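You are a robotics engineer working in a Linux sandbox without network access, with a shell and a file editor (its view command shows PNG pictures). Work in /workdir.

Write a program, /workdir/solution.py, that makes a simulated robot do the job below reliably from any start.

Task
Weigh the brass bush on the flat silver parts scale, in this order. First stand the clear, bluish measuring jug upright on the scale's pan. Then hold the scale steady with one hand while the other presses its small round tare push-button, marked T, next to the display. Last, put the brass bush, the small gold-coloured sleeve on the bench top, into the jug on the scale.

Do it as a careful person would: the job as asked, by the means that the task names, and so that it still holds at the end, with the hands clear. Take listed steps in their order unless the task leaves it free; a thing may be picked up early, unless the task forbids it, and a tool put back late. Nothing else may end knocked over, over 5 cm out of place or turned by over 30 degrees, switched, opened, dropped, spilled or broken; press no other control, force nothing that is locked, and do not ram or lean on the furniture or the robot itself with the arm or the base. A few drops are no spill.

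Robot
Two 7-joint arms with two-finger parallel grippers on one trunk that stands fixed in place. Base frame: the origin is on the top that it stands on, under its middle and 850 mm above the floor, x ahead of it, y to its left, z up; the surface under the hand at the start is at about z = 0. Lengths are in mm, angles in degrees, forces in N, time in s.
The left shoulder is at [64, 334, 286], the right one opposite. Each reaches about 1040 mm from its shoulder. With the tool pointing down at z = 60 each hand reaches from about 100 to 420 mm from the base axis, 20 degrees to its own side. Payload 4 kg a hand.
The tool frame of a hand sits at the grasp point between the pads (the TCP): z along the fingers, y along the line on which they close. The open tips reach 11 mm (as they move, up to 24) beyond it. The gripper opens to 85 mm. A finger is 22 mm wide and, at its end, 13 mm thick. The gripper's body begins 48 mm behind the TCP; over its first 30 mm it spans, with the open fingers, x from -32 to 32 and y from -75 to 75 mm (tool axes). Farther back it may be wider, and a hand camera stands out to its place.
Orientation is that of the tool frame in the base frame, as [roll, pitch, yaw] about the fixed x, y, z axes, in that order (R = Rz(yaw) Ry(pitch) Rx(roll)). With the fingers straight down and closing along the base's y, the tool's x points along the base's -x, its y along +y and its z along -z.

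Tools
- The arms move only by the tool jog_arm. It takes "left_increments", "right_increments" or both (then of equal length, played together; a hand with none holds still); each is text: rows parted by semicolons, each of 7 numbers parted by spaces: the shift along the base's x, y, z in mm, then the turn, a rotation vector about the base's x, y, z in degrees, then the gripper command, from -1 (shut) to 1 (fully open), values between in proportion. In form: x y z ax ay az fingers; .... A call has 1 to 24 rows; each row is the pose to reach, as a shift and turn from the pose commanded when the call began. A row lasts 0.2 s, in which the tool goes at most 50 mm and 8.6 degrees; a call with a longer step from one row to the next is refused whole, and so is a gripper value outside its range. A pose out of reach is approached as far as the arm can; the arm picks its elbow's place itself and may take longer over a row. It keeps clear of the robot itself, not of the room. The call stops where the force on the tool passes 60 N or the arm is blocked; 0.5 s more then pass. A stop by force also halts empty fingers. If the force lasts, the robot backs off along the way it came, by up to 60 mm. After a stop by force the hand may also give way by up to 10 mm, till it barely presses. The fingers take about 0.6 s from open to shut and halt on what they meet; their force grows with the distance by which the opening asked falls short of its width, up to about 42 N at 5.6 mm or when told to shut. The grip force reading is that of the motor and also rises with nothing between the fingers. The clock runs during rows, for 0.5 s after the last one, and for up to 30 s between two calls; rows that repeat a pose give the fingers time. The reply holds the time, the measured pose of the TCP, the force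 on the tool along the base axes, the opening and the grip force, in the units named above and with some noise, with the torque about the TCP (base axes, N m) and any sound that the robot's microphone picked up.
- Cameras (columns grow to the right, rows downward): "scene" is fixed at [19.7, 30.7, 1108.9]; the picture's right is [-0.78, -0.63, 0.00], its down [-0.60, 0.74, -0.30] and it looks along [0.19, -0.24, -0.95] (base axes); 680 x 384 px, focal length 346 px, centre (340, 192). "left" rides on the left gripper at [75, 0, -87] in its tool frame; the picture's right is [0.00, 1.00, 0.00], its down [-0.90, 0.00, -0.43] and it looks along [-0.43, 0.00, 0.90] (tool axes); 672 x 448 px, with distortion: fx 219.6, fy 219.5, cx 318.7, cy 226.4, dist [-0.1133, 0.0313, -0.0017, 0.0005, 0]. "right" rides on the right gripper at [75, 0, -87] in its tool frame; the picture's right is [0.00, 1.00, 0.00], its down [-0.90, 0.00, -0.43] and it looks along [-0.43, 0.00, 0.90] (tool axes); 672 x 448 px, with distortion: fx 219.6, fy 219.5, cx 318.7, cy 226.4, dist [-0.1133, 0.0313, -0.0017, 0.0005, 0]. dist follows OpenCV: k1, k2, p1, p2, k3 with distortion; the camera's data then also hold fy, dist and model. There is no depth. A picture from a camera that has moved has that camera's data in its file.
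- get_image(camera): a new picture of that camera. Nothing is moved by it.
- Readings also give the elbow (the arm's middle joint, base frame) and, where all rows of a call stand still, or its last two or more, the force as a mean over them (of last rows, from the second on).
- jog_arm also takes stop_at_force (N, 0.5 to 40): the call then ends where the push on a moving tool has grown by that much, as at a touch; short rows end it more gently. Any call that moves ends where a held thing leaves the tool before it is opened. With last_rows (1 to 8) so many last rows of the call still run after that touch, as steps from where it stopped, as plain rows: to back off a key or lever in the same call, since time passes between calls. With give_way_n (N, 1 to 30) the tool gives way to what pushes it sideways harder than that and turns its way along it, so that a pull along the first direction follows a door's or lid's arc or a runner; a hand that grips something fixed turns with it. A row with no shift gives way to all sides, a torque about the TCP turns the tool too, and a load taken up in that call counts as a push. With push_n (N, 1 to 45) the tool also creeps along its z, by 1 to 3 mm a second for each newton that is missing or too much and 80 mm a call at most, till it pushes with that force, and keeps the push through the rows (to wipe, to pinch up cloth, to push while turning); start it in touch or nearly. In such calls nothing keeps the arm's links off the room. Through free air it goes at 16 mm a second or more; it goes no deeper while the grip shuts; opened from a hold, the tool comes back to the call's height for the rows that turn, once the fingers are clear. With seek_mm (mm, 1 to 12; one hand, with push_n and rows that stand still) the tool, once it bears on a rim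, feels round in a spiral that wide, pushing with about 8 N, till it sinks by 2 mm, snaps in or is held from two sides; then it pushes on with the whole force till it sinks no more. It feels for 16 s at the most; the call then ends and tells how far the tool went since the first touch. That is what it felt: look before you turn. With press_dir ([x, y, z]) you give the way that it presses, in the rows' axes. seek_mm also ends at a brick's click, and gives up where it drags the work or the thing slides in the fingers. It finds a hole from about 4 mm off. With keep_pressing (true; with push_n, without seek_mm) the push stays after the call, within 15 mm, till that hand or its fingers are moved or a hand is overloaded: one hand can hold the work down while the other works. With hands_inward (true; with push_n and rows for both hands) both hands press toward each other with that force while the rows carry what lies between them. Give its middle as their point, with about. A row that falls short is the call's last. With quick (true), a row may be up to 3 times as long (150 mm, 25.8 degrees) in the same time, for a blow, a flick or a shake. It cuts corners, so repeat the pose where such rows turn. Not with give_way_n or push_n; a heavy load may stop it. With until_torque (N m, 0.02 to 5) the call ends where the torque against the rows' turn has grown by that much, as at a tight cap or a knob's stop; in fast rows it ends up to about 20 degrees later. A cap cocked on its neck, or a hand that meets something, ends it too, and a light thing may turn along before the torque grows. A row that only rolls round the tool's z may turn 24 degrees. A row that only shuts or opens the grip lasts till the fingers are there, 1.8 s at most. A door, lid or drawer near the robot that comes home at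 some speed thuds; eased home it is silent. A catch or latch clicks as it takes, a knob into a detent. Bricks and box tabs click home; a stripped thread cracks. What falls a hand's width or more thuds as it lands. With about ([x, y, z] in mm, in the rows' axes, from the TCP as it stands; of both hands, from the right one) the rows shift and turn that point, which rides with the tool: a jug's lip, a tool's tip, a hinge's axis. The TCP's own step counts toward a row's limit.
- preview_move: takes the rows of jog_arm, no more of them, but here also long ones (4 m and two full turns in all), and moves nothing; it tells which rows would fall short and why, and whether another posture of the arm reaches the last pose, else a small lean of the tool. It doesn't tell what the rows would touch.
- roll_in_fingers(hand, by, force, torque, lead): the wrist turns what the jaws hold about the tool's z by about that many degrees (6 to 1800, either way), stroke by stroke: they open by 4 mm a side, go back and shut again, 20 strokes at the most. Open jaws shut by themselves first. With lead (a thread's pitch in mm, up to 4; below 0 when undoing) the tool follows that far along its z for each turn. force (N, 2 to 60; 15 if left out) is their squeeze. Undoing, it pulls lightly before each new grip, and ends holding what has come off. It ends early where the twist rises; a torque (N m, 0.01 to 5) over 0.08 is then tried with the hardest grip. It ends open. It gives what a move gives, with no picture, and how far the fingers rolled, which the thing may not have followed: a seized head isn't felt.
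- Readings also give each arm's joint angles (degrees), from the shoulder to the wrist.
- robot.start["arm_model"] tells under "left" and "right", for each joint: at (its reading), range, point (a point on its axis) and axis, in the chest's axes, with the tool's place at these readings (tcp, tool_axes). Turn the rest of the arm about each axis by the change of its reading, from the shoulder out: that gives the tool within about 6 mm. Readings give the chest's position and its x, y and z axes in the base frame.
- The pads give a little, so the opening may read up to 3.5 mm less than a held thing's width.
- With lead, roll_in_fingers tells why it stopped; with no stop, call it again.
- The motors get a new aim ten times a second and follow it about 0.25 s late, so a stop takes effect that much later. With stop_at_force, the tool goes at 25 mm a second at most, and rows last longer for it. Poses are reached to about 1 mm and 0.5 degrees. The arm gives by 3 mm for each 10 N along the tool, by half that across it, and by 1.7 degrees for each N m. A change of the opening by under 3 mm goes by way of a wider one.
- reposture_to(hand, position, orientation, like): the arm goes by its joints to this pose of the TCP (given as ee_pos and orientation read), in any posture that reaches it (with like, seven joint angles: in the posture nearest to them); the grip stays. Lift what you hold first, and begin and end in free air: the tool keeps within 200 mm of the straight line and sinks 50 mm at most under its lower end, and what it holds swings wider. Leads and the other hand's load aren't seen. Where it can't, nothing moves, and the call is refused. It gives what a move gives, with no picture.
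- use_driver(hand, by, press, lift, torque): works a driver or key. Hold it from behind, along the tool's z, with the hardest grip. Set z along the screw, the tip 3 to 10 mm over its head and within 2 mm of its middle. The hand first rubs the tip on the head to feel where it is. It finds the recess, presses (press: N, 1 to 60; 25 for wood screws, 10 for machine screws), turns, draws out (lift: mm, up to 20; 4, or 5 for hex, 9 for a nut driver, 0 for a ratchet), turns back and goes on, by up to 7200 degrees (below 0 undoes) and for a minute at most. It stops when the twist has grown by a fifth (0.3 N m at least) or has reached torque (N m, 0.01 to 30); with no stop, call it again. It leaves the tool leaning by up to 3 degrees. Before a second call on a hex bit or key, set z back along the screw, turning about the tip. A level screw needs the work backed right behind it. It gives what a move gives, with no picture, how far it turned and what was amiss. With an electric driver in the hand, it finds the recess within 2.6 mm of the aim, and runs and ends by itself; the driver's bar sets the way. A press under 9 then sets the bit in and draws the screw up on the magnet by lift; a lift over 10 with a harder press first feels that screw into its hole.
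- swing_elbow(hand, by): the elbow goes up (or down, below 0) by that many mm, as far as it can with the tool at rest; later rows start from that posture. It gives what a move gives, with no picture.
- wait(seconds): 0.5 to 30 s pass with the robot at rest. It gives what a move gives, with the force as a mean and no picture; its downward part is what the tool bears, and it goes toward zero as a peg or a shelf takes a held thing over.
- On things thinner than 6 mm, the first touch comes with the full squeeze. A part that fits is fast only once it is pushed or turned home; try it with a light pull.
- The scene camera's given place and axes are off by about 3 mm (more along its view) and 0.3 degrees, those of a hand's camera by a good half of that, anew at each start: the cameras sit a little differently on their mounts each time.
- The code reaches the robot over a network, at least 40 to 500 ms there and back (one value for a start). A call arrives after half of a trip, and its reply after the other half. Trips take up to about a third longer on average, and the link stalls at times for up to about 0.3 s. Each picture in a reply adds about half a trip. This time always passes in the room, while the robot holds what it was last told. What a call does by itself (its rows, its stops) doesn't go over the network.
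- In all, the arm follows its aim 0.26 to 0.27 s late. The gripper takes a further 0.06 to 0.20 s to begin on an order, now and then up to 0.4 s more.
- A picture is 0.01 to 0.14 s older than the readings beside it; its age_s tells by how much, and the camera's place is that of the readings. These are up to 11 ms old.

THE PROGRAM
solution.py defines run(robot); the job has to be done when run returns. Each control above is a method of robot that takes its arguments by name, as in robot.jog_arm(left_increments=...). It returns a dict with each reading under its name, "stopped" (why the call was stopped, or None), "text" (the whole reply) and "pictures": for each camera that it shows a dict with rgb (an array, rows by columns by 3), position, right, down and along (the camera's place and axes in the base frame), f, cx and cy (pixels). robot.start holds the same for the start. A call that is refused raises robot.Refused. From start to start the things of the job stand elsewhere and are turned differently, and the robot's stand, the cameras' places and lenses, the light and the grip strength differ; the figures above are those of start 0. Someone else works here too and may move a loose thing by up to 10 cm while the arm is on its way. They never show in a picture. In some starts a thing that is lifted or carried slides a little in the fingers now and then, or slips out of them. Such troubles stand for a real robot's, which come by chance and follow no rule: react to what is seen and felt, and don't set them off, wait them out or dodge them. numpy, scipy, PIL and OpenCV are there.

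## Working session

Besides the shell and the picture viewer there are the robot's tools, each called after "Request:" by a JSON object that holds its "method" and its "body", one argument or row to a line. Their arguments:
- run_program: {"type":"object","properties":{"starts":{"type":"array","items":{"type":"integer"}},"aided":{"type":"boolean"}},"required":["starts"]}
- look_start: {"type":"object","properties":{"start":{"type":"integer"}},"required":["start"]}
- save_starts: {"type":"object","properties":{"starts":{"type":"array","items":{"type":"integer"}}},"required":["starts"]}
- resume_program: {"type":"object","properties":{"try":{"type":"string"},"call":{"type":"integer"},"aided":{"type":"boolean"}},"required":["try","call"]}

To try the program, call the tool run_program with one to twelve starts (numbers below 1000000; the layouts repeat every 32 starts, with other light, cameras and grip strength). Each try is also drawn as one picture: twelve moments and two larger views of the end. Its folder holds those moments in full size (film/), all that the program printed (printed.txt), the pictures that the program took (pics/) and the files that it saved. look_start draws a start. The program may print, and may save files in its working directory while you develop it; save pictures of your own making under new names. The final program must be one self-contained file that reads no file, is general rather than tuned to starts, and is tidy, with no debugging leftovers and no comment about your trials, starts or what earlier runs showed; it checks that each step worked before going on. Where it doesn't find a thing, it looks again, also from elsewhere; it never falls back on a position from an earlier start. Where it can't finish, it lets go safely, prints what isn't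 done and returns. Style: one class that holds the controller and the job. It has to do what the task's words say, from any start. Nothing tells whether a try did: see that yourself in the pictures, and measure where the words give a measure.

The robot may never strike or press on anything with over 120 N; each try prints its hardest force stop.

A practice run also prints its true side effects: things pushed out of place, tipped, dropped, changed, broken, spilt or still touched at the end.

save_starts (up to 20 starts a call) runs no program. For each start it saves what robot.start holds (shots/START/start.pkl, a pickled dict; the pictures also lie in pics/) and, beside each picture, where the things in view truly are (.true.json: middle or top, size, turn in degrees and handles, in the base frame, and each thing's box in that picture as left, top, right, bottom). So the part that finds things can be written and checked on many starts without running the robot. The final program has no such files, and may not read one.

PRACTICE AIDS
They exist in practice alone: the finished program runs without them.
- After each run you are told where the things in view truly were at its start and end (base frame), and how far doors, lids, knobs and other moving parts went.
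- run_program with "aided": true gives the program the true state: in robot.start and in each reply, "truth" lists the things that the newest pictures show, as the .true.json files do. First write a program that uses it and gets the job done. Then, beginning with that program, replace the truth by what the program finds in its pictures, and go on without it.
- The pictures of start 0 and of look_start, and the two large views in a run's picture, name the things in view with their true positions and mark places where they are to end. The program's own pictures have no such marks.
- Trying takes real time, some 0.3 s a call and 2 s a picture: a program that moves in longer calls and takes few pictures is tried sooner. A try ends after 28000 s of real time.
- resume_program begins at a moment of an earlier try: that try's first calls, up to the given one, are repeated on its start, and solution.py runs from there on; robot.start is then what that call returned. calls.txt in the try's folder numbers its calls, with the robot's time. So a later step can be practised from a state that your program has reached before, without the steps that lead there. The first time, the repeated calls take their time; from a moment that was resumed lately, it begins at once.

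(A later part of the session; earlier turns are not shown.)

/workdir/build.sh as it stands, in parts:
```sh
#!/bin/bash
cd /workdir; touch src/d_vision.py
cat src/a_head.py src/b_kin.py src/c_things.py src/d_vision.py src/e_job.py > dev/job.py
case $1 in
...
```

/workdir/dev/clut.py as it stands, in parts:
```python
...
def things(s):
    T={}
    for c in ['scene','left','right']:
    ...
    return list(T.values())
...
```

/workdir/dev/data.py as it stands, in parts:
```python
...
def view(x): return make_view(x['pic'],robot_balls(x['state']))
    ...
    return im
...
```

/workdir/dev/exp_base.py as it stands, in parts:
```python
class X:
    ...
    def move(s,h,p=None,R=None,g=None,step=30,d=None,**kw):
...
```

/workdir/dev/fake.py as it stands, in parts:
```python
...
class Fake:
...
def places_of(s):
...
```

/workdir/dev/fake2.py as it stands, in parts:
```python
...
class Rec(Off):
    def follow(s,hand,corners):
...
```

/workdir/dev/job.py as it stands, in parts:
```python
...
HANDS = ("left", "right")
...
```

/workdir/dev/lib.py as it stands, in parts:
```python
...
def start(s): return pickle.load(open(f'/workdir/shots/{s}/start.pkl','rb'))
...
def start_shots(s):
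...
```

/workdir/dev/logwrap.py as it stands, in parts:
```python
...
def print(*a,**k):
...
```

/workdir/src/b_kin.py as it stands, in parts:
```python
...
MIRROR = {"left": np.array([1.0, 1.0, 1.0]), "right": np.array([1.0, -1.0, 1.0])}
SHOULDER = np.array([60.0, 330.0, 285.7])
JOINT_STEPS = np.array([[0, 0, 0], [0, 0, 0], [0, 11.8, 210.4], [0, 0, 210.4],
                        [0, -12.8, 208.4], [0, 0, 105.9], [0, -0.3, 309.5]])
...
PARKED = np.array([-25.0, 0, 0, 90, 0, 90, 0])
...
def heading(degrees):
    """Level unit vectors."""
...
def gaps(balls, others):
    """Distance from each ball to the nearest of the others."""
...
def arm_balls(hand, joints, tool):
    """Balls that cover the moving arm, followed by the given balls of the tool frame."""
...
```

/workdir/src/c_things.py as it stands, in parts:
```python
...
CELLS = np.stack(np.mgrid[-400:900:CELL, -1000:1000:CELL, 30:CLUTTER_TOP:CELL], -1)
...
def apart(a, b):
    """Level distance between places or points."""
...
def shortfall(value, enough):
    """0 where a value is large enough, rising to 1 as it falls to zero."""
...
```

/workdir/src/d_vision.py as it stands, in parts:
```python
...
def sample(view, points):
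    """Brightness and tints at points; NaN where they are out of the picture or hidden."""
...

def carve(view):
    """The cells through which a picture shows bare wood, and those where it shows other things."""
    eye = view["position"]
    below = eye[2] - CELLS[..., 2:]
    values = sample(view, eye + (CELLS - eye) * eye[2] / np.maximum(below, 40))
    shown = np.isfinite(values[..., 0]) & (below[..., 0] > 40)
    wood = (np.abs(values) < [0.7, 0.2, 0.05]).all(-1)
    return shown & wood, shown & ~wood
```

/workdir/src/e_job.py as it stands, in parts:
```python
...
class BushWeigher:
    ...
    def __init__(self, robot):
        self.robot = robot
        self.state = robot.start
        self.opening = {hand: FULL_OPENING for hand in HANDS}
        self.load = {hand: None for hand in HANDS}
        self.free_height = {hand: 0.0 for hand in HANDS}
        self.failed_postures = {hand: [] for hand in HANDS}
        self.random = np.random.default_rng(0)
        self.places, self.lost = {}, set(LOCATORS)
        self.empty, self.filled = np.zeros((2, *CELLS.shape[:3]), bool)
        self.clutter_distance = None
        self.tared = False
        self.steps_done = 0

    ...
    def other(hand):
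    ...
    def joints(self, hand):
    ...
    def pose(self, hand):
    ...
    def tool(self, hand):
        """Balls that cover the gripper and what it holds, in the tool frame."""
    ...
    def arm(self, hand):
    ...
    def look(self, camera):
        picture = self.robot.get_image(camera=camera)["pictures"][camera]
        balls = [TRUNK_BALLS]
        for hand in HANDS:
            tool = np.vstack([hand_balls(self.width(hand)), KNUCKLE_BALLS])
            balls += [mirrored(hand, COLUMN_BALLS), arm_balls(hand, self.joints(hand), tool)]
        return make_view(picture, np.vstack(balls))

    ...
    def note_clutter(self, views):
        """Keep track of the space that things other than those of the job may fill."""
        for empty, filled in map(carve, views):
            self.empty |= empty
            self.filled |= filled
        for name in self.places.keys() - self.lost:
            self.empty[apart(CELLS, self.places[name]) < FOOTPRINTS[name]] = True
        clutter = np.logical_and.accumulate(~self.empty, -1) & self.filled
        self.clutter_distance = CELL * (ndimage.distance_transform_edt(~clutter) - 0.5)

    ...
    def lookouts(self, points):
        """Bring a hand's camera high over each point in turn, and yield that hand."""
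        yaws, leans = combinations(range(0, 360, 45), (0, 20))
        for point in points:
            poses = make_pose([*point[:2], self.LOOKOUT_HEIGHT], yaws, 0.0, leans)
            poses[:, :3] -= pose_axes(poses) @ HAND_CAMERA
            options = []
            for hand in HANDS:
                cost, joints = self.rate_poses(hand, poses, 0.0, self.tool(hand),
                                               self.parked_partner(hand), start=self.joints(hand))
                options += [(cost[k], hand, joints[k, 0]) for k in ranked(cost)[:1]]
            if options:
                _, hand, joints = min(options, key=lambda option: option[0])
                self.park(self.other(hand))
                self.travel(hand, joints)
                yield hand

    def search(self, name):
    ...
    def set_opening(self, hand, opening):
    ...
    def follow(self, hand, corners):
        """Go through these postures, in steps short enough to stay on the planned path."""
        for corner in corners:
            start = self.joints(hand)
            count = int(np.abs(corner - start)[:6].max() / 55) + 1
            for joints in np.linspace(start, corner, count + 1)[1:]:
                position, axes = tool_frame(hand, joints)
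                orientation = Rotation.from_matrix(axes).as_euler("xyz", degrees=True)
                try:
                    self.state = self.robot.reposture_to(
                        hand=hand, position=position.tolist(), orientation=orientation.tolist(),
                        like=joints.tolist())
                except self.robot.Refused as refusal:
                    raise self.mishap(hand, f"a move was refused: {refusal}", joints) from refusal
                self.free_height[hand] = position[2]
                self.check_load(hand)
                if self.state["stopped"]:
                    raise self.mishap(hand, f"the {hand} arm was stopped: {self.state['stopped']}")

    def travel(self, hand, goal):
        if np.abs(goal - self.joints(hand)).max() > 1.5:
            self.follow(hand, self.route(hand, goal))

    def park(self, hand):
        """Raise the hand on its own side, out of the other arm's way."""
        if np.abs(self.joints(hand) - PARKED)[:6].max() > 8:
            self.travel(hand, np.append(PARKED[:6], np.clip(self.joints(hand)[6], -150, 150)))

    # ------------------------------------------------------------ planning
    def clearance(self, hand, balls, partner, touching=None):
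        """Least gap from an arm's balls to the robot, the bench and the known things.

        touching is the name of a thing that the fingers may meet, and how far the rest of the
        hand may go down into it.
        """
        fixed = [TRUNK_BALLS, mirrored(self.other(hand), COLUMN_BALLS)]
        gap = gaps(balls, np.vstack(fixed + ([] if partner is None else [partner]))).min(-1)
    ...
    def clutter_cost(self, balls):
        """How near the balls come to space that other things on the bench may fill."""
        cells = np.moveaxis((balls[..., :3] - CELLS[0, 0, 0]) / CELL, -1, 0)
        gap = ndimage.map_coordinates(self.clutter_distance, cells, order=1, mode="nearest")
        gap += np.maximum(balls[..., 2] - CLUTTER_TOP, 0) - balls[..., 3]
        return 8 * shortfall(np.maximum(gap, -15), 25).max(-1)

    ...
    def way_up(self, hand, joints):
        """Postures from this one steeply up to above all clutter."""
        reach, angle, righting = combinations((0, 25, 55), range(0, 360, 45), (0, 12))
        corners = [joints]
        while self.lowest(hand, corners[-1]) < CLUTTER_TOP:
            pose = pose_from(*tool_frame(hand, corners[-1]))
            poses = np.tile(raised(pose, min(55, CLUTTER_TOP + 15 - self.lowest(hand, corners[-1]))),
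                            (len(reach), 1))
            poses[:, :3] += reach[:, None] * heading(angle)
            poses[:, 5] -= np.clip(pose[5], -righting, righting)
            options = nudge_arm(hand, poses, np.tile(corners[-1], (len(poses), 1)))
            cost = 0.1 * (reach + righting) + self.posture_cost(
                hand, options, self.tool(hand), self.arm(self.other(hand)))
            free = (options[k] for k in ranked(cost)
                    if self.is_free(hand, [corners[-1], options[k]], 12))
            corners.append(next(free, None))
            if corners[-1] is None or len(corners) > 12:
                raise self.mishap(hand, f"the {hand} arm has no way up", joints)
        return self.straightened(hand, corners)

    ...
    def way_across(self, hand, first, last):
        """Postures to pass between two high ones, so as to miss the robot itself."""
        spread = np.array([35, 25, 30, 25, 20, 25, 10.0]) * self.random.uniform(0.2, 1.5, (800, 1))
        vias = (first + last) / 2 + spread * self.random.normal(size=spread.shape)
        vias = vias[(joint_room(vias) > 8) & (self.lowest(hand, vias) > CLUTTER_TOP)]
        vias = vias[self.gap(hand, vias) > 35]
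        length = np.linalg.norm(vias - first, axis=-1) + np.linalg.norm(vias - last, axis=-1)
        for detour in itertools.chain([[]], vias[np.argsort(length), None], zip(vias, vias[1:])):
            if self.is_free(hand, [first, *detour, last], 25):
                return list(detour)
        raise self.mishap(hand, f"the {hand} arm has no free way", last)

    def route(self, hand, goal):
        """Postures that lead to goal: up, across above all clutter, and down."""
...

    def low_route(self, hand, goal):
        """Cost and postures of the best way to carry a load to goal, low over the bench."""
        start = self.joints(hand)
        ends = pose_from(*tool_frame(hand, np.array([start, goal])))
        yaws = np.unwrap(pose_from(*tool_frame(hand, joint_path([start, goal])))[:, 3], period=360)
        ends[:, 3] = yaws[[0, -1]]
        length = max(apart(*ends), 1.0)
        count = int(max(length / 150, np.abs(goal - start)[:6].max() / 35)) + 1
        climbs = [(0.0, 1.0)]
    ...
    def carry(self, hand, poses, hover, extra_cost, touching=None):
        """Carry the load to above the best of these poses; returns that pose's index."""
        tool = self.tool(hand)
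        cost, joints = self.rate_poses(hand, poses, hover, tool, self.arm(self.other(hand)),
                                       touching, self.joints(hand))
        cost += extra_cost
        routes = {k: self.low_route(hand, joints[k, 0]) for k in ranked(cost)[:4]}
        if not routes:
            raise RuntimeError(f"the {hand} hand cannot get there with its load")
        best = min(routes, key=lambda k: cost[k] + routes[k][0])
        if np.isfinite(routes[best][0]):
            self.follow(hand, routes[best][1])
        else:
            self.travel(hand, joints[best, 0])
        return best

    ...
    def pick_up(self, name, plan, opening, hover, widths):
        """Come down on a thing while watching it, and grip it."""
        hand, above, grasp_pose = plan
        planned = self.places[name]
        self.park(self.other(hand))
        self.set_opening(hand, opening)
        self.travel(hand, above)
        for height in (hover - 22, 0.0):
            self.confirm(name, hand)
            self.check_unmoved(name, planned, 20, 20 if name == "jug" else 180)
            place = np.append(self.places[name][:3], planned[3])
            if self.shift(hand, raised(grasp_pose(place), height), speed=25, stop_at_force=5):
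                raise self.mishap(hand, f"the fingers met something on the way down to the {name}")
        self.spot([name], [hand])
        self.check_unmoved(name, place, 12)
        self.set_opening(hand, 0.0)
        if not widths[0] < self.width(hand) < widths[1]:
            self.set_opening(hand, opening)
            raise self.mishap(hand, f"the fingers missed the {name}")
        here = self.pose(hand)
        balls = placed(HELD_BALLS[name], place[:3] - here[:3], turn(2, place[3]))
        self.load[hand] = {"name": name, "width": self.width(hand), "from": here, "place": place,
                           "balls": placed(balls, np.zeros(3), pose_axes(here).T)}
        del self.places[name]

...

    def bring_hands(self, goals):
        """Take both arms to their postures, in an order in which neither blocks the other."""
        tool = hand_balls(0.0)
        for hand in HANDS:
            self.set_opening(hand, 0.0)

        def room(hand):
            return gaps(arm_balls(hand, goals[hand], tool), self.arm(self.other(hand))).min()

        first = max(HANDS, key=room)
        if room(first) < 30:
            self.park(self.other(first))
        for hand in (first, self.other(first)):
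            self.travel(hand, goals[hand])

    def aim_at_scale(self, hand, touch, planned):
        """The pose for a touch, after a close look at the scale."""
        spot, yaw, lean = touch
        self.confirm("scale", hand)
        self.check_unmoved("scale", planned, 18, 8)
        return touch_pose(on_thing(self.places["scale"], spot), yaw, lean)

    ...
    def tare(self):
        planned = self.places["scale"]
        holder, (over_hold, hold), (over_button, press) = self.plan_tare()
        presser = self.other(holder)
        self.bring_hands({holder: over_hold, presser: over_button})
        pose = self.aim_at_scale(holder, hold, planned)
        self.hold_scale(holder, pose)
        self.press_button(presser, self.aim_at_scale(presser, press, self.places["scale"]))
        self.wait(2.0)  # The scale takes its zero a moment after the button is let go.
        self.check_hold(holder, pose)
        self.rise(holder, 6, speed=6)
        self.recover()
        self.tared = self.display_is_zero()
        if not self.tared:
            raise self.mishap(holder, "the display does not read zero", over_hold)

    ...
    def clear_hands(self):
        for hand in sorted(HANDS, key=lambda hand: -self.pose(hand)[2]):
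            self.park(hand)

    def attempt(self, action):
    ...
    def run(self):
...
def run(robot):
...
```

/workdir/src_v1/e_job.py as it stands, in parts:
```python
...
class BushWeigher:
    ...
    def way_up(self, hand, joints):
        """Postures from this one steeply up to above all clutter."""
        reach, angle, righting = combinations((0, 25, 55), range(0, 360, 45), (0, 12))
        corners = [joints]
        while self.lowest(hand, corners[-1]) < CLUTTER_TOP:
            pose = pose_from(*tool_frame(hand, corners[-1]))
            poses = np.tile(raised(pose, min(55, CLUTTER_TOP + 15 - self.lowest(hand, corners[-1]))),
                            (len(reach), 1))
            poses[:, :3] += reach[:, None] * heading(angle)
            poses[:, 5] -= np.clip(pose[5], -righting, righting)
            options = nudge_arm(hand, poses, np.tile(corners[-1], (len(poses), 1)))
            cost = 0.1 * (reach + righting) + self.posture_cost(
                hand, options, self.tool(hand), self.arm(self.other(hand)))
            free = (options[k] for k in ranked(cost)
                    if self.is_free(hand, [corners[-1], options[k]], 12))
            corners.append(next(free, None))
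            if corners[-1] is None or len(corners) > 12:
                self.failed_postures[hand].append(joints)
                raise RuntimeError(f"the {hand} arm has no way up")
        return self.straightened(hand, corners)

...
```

View /workdir/dev/a.png

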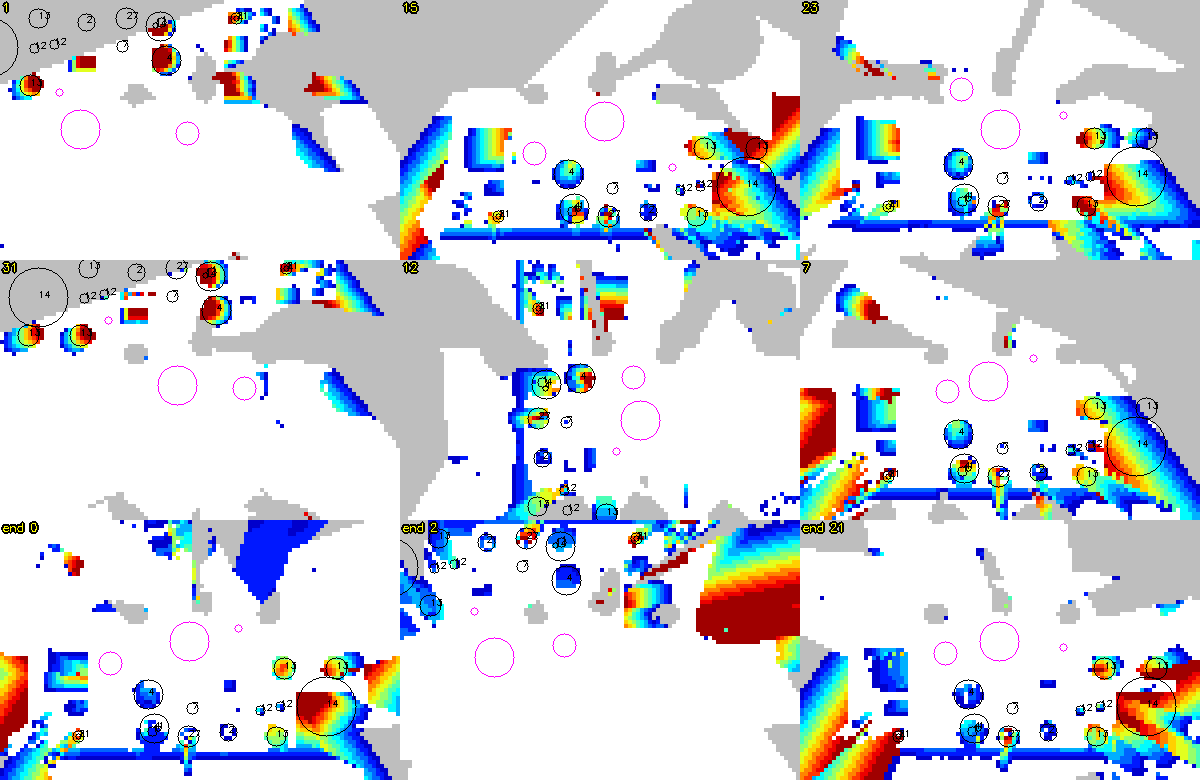

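```bash
cd /workdir && export OMP_NUM_THREADS=1 OPENBLAS_NUM_THREADS=1 && python - <<'E'
s=open('src/d_vision.py').read()
i=s.index('def carve(view):')
s=s[:i]+'''def carve(view):
    """The cells through which a picture shows bare wood, and those where it shows other things."""
    eye = view["position"]
    below = eye[2] - CELLS[..., 2:]
    bench = eye + (CELLS - eye) * eye[2] / np.maximum(below, 40)
    values = sample(view, bench[..., None, :] + 10 * heading([0, 120, 240]))
    shown = np.isfinite(values).all((-1, -2)) & (below[..., 0] > 40)
    wood = (np.abs(values) < [0.7, 0.2, 0.05]).all((-1, -2))
    return shown & wood, shown & ~wood
'''
open('src/d_vision.py','w').write(s)
s=open('src/e_job.py').read()
s=s.replace("return 8 * shortfall(np.maximum(gap, -15), 25).max(-1)","return 16 * shortfall(np.maximum(gap, -15), 35).max(-1)")
open('src/e_job.py','w').write(s)
E
./build.sh log; python dev/t10.py; time python dev/fake2.py v
```

```text
gaps [-8, 0, 6, 22, 26, 45, 48, 51, 54, 61, 65, 67, 72, 80, 82, 89, 90, 91, 93, 95, 97, 115, 116, 120, 137, 147, 157, 159, 168, 178, 183, 184] rear 10 of 32
8 0 - (48, 'steel parts dish', 'go', 0, True) Setback: the left arm has no free way. Setback: the left arm has no free way. Setback: the left arm has no free way. Setback: the left arm has no free way. Setback: the l jug:r -14,17,115 | c14 | put:r -14,17,28 | REAR:r -24,23,29 | press:l 44,29,38
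16 0 - (-8, 'orange blank', 'jog', 2, False) Setback: the left arm has no free way. Done.  jug:r 0,16,110 | c19 | put:r 0,28,73 | REAR:r -34,40,19 | press:l 44,26,31 | bush:r -12,52,27 | c25 | put:r 0,18,85
23 0 - (6, 'rubber stamp', 'jog', 1, False) Done.  jug:l -0,45,14 | c19 | put:l -0,21,108 | REAR:r -24,49,33 | press:l -15,43,28 | bush:r -12,44,26 | c26 | put:r -0,28,96
30 0 - (80, 'rubber stamp', 'go', 2, False) Setback: the left arm has no free way. Done.  jug:r 0,17,78 | c24 | put:r -0,23,120 | REAR:r -34,46,33 | press:l 55,29,20 | bush:r -0,53,39 | c3 | put:r -10,15,109
31 0 - (0, 'red plug gauge', 'go', 2, True) Done.  jug:r -0,52,85 | c0 | put:r 0,21,56 | hold:r -24,23,40 | press:l 44,31,48 | bush:r -24,18,42 | c35 | put:r -10,16,109
real	2m30.972s
user	4m42.460s
sys	0m4.529s
```

View /workdir/dev/a.png

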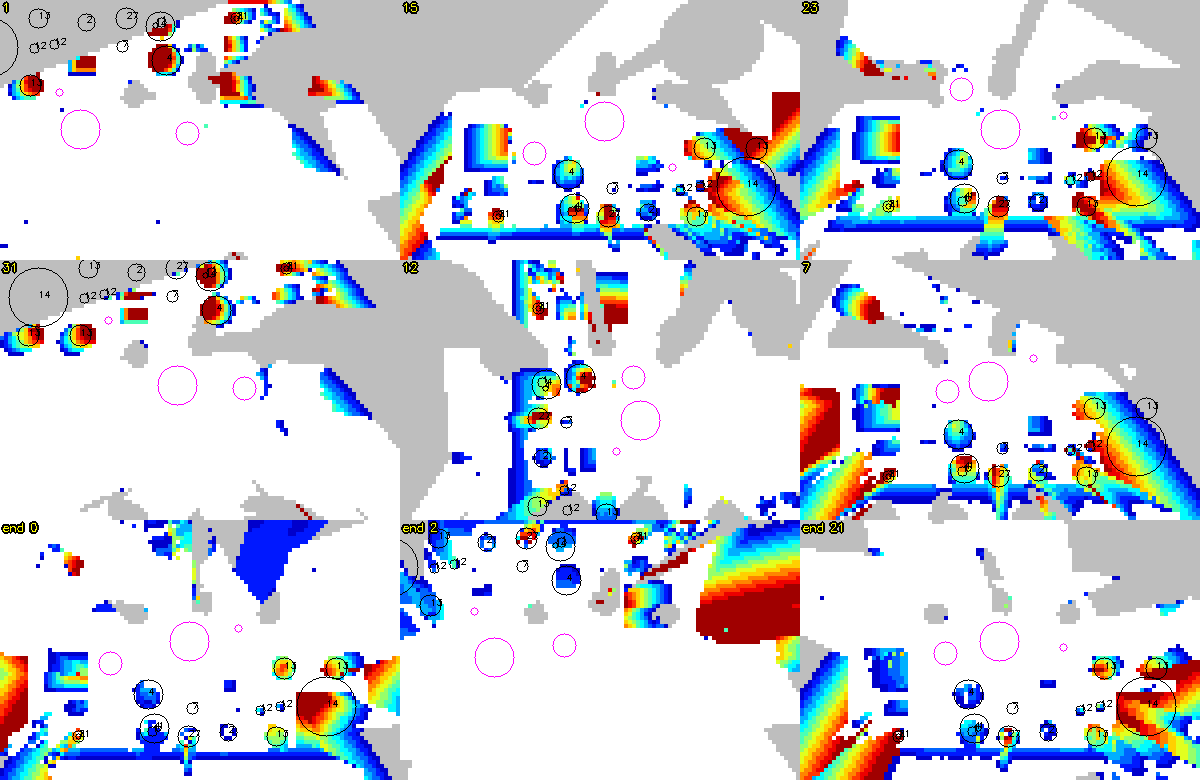

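```bash
cd /workdir && export OMP_NUM_THREADS=1 OPENBLAS_NUM_THREADS=1 && cat > /tmp/d8.py <<'E'
import sys; sys.path.insert(0,'/workdir/dev')
from fake import *
np.set_printoptions(precision=0,suppress=True,linewidth=200)
class D(Off):
    def mishap(s,hand,m,j=None):
        import traceback
        print(m,[f.name for f in traceback.extract_stack()[-6:-1]],'\n  L',s.joints('left'),s.pose('left'),'\n  R',s.joints('right'),s.pose('right'),'\n  goal',j,file=sys.stderr)
        return super().mishap(hand,m,j)
for s in eval(sys.argv[1]):
    r=Fake({h:start(s)[h+'_joint angles'] for h in J.HANDS},places_of(s)); o=D(r); o.ROUNDS=4; o.TRIES=2; o.views=[view(x) for x in start_shots(s)]; o.run()
E
python /tmp/d8.py "(8,16,30)" 2>&1 | cut -c1-170
```

```text
the left arm has no free way ['tare', 'bring_hands', 'travel', 'route', 'way_across'] 
  L [-25.   0.   0.  90.   0.  90. 133.] [ 345.  462.  397. -108.    0.   -0.] 
  R [ 37.  32.   0. 121. -20.  47. -22.] [ 224. -106.   76.   -2.    0.  -24.] 
  goal [153.  34.  44.  81.  22.  66. -87.]
the left arm has no free way ['tare', 'bring_hands', 'travel', 'route', 'way_across'] 
  L [-25.   0.   0.  90.   0.  90. 133.] [ 345.  462.  397. -108.    0.   -0.] 
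  R [ 37.  32.   0. 121. -20.  47. -22.] [ 224. -106.   76.   -2.    0.  -24.] 
  goal [159.  29.  48.  89.  25.  63. -89.]
the left arm has no free way ['tare', 'bring_hands', 'travel', 'route', 'way_across'] 
  L [-25.   0.   0.  90.   0.  90. 120.] [345. 462. 397. -95.   0.  -0.] 
  R [ 61.  47.   0.  86.  -6.  71. -12.] [232.  52.  76.  46.   0. -24.] 
  goal [ 92.  16. -11.  89.  25.  79.  80.]
the left arm has no free way ['tare', 'bring_hands', 'travel', 'route', 'way_across'] 
  L [-25.  -0.   0.  90.  -0.  90. 137.] [ 345.  462.  397. -112.    0.   -0.] 
  R [ 31.  45.  -0.  99. -20.  67. -22.] [301. -69.  76.  -4.   0. -34.] 
  goal [  66.   35.  -65.   83. -119.  -92.   69.]
Setback: the left arm has no free way.
Setback: the left arm has no free way.
Not done: taring the scale, putting the bush into the jug.
Setback: the left arm has no free way.
Not done: putting the bush into the jug.
Setback: the left arm has no free way.
Not done: putting the bush into the jug.
```

```bash
cd /workdir && export OMP_NUM_THREADS=1 OPENBLAS_NUM_THREADS=1 && python - <<'E'
s=open('src/e_job.py').read()
def between(a,b): return s[s.index(a):s.index(b)]
s=s.replace(between('    def travel(self','    # ------------------------------------------------------------ planning'),'''    def parked(self, hand):
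        """A posture with the hand raised on its own side, out of the other arm's way."""
        joints = self.joints(hand)
        if np.abs(joints - PARKED)[:6].max() < 8:
            return joints
        return np.append(PARKED[:6], np.clip(joints[6], -150, 150))

    def travel(self, goals):
        """Take the arms to these postures, in an order in which neither blocks the other.

        An arm that has no goal is parked.
        """
        a, b = sorted(((hand, goals.get(hand, self.parked(hand))) for hand in HANDS),
                      key=lambda move: move[0] in goals)
        a_aside, b_aside = ((hand, self.parked(hand)) for hand, _ in (a, b))
        for moves in ([a, b], [b, a], [b_aside, a, b], [a_aside, b, a],
                      [a_aside, b_aside, a, b], [b_aside, a_aside, b, a]):
            routes = self.routes(moves)
            if routes is not None:
                for hand, corners in routes:
                    self.follow(hand, corners)
                return
        for hand, goal in goals.items():
            self.failed_postures[hand].append(goal)
        raise RuntimeError("the arms have no free way")

''')
s=s.replace('''raise self.mishap(hand, f"the {hand} arm has no way up", joints)''','''raise RuntimeError(f"the {hand} arm has no way up")''')
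s=s.replace('''raise self.mishap(hand, f"the {hand} arm has no free way", last)''','''raise RuntimeError(f"the {hand} arm has no way across")''')
s=s.replace('''        start = self.joints(hand)
        track = tool_frame''','''        start = self.joints(hand)
        if np.abs(goal - start).max() < 1.5:
            return []
        if gaps(arm_balls(hand, goal, self.tool(hand)), self.arm(self.other(hand))).min() < 6:
            raise RuntimeError(f"the other arm is in the {hand} one's place")
        track = tool_frame''')
s=s.replace('''    def low_route(self''','''    def routes(self, moves):
        """Routes for moves in a row, each planned for where the others leave the arms, or None."""
        readings, routes = self.state, []
        try:
            for hand, goal in moves:
                routes.append((hand, self.route(hand, goal)))
                self.state = {**self.state, f"{hand}_joint angles": goal}
        except RuntimeError:
            return None
        finally:
            self.state = readings
        return routes

    def low_route(self''')
s=s.replace('''            self.travel(hand, joints[best, 0])
''','''            self.travel({hand: joints[best, 0]})
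''')
s=s.replace('''                self.park(self.other(hand))
                self.travel(hand, joints)
''','''                self.travel({hand: joints})
''')
s=s.replace('''        self.park(self.other(hand))
        self.set_opening(hand, opening)
        self.travel(hand, above)
''','''        self.set_opening(hand, opening)
        self.travel({hand: above})
''')
s=s.replace(between('    def bring_hands','    def aim_at_scale'),'')
s=s.replace('''        self.bring_hands({holder: over_hold, presser: over_button})
''','''        for hand in HANDS:
            self.set_opening(hand, 0.0)
        self.travel({holder: over_hold, presser: over_button})
''')
s=s.replace('''        for hand in sorted(HANDS, key=lambda hand: -self.pose(hand)[2]):
            self.park(hand)
''','''        self.travel({})
''')
s=s.replace("return 16 * shortfall(np.maximum(gap, -15), 35).max(-1)","return 12 * np.sqrt((shortfall(np.maximum(gap, -15), 30) ** 2).sum(-1))")
s=s.replace('''        for name in self.places.keys() - self.lost:
''','''        for name in self.places.keys() - self.lost:
''')
s=s.replace('''        self.empty, self.filled = np.zeros((2, *CELLS.shape[:3]), bool)
''','''        self.empty = apart(np.abs(CELLS - SHOULDER * [1, 0, 0]), SHOULDER * [0, 1, 0]) < 100
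        self.empty |= apart(CELLS, np.zeros(2)) < 120
        self.filled = np.zeros_like(self.empty)
''').replace('''        self.empty = apart(np.abs(CELLS - SHOULDER * [1, 0, 0]), SHOULDER * [0, 1, 0]) < 100
        self.empty |= apart(CELLS, np.zeros(2)) < 120
''','''        self.empty = (apart(CELLS[..., None, :], ROBOT_FEET) < 110).any(-1)
''')
open('src/e_job.py','w').write(s)
s=open('src/b_kin.py').read()
s=s.replace("JOINT_STEPS = ","ROBOT_FEET = np.array([SHOULDER, np.zeros(3), SHOULDER * MIRROR[\"right\"]])\nJOINT_STEPS = ",1)
open('src/b_kin.py','w').write(s)
s=open('src/d_vision.py').read()
s=s.replace("+ 10 * heading([0, 120, 240])","+ 8 * heading([0, 120, 240])")
open('src/d_vision.py','w').write(s)
E
./build.sh log; grep -n "\.park(\|travel(" src/e_job.py; time python dev/fake2.py v
```

```text
116:                self.travel({hand: joints})
193:    def travel(self, goals):
417:            self.travel({hand: joints[best, 0]})
426:        self.travel({hand: above})
623:        self.travel({holder: over_hold, presser: over_button})
725:        self.travel({})multiprocessing.pool.RemoteTraceback: 
"""
Traceback (most recent call last):
  File "/workdir/dev/fake2.py", line 28, in one
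    with contextlib.redirect_stdout(out): o.run()
                                          ~~~~~^^
  File "/workdir/dev/job.py", line 1408, in run
    if all(self.attempt(self.clear_hands) for _ in range(self.TRIES)):
       ~~~^^^^^^^^^^^^^^^^^^^^^^^^^^^^^^^^^^^^^^^^^^^^^^^^^^^^^^^^^^^
  File "/workdir/dev/job.py", line 1408, in <genexpr>
    if all(self.attempt(self.clear_hands) for _ in range(self.TRIES)):
           ~~~~~~~~~~~~^^^^^^^^^^^^^^^^^^
  File "/workdir/dev/job.py", line 1394, in attempt
    action()
    ~~~~~~^^
  File "/workdir/dev/job.py", line 1388, in clear_hands
    self.travel({})
    ~~~~~~~~~~~^^^^
  File "/workdir/dev/job.py", line 869, in travel
    self.follow(hand, corners)
    ~~~~~~~~~~~^^^^^^^^^^^^^^^
  File "/workdir/dev/fake2.py", line 16, in follow
    path=J.joint_path([s.joints(hand),*corners]); s.chk(hand,path,'go'); super().follow(hand,corners)
  File "/workdir/dev/job.py", line 229, in joint_path
    return np.vstack([np.linspace(a, b, int(np.abs(b - a).max() / step) + 2)
           ~~~~~~~~~^^^^^^^^^^^^^^^^^^^^^^^^^^^^^^^^^^^^^^^^^^^^^^^^^^^^^^^^
ValueError: need at least one array to concatenate
"""

The above exception was the direct cause of the following exception:

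Traceback (most recent call last):
  File "/workdir/dev/fake2.py", line 31, in <module>
    R=Pool(2).map(one,[(s,k) for s in range(32) for k in (range(1,N+1) if N else [0])],1)
ValueError: need at least one array to concatenate

real	2m19.910s
user	4m17.467s
sys	0m3.723s
```

```bash
cd /workdir && export OMP_NUM_THREADS=1 OPENBLAS_NUM_THREADS=1 && sed -i 's/path=J.joint_path(\[s.joints(hand),\*corners\])/path=J.joint_path([s.joints(hand),s.joints(hand),*corners])/' dev/fake2.py && python dev/fake2.py v && python dev/fake2.py v 2
```

```text
gaps [0, 6, 26, 30, 41, 45, 48, 51, 54, 61, 65, 67, 72, 82, 89, 89, 90, 91, 95, 106, 109, 115, 116, 120, 137, 147, 157, 159, 168, 180, 183, 184] rear 10 of 32
16 0 - (41, 'orange blank', 'jog', 2, False) Setback: the arms have no free way. Done.  jug:r -0,21,124 | c6 | put:r -0,26,73 | REAR:r -24,52,26 | press:l 44,26,31 | bush:r -12,63,27 | c31 | put:r -0,18,96
23 0 - (6, 'rubber stamp', 'jog', 1, False) Done.  jug:l -0,45,14 | c19 | put:l -0,21,108 | REAR:r -24,49,31 | press:l -15,47,26 | bush:r -12,62,25 | c9 | put:r 0,28,96
24 0 - (45, 'steel parts dish', 'go', 0, True) Setback: the arms have no free way. Done.  jug:l -0,47,60 | c13 | put:l -0,22,96 | hold:l 55,13,19 | press:r -24,54,26 | bush:r -24,31,42 | c8 | put:r 0,45,96
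31 0 - (0, 'red plug gauge', 'go', 2, True) Done.  jug:r -0,52,85 | c0 | put:r 0,21,56 | hold:r -24,23,40 | press:l 44,31,48 | bush:r -24,18,42 | c52 | put:r -10,16,109
gaps [0, 6, 6, 10, 18, 23, 29, 30, 30, 31, 40, 41, 47, 48, 48, 48, 53, 54, 54, 55, 57, 57, 61, 67, 67, 70, 72, 79, 81, 89, 89, 89, 89, 90, 90, 94, 95, 97, 102, 106] rear 17 of 64
7 2 scale (6, 'rubber stamp', 'jog', 1, False) Done.  jug:l -0,56,79 | c0 | put:l -0,32,146 | REAR:r -24,48,33 | press:l -15,35,35 | bush:r -0,48,48 | c10 | put:r 0,27,96
15 2 scale (10, 'red plug gauge', 'jog', 2, False) Done.  jug:r -0,29,141 | c24 | put:r -0,40,122 | hold:r 44,18,30 | press:l -24,38,40 | bush:l -0,23,61 | c15 | put:l -0,38,96
16 2 bush (40, 'orange blank', 'go', 2, False) Setback: the arms have no free way. Done.  jug:r -0,21,124 | c6 | put:r -0,26,73 | REAR:r -24,52,26 | press:l 44,26,31 | bush:r -24,45,42 | c19 | put:r 0,18,96
23 2 jug (6, 'rubber stamp', 'jog', 1, False) Done.  jug:l 14,47,47 | c28 | put:l 14,27,108 | REAR:r -24,49,31 | press:l -15,47,26 | bush:r -12,62,25 | c9 | put:r -0,28,96
24 1 bush (18, 'orange blank', 'go', 2, True) Setback: the arms have no free way. Done.  jug:l -0,47,60 | c13 | put:l -0,22,96 | hold:l 55,13,19 | press:r -24,54,26 | bush:l -24,28,42 | c24 | put:l -10,14,98
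24 2 jug (53, 'steel parts dish', 'go', 0, True) Setback: the arms have no free way. Done.  jug:r 0,27,135 | c3 | put:r -0,52,63 | hold:l 55,11,19 | press:r -24,54,26 | bush:r -24,31,42 | c8 | put:r -0,45,96
31 2 jug (0, 'red plug gauge', 'go', 2, True) Done.  jug:r 0,45,36 | c1 | put:r 0,21,56 | hold:r -24,23,40 | press:l 44,31,48 | bush:r -24,18,42 | c52 | put:r -10,16,109
```

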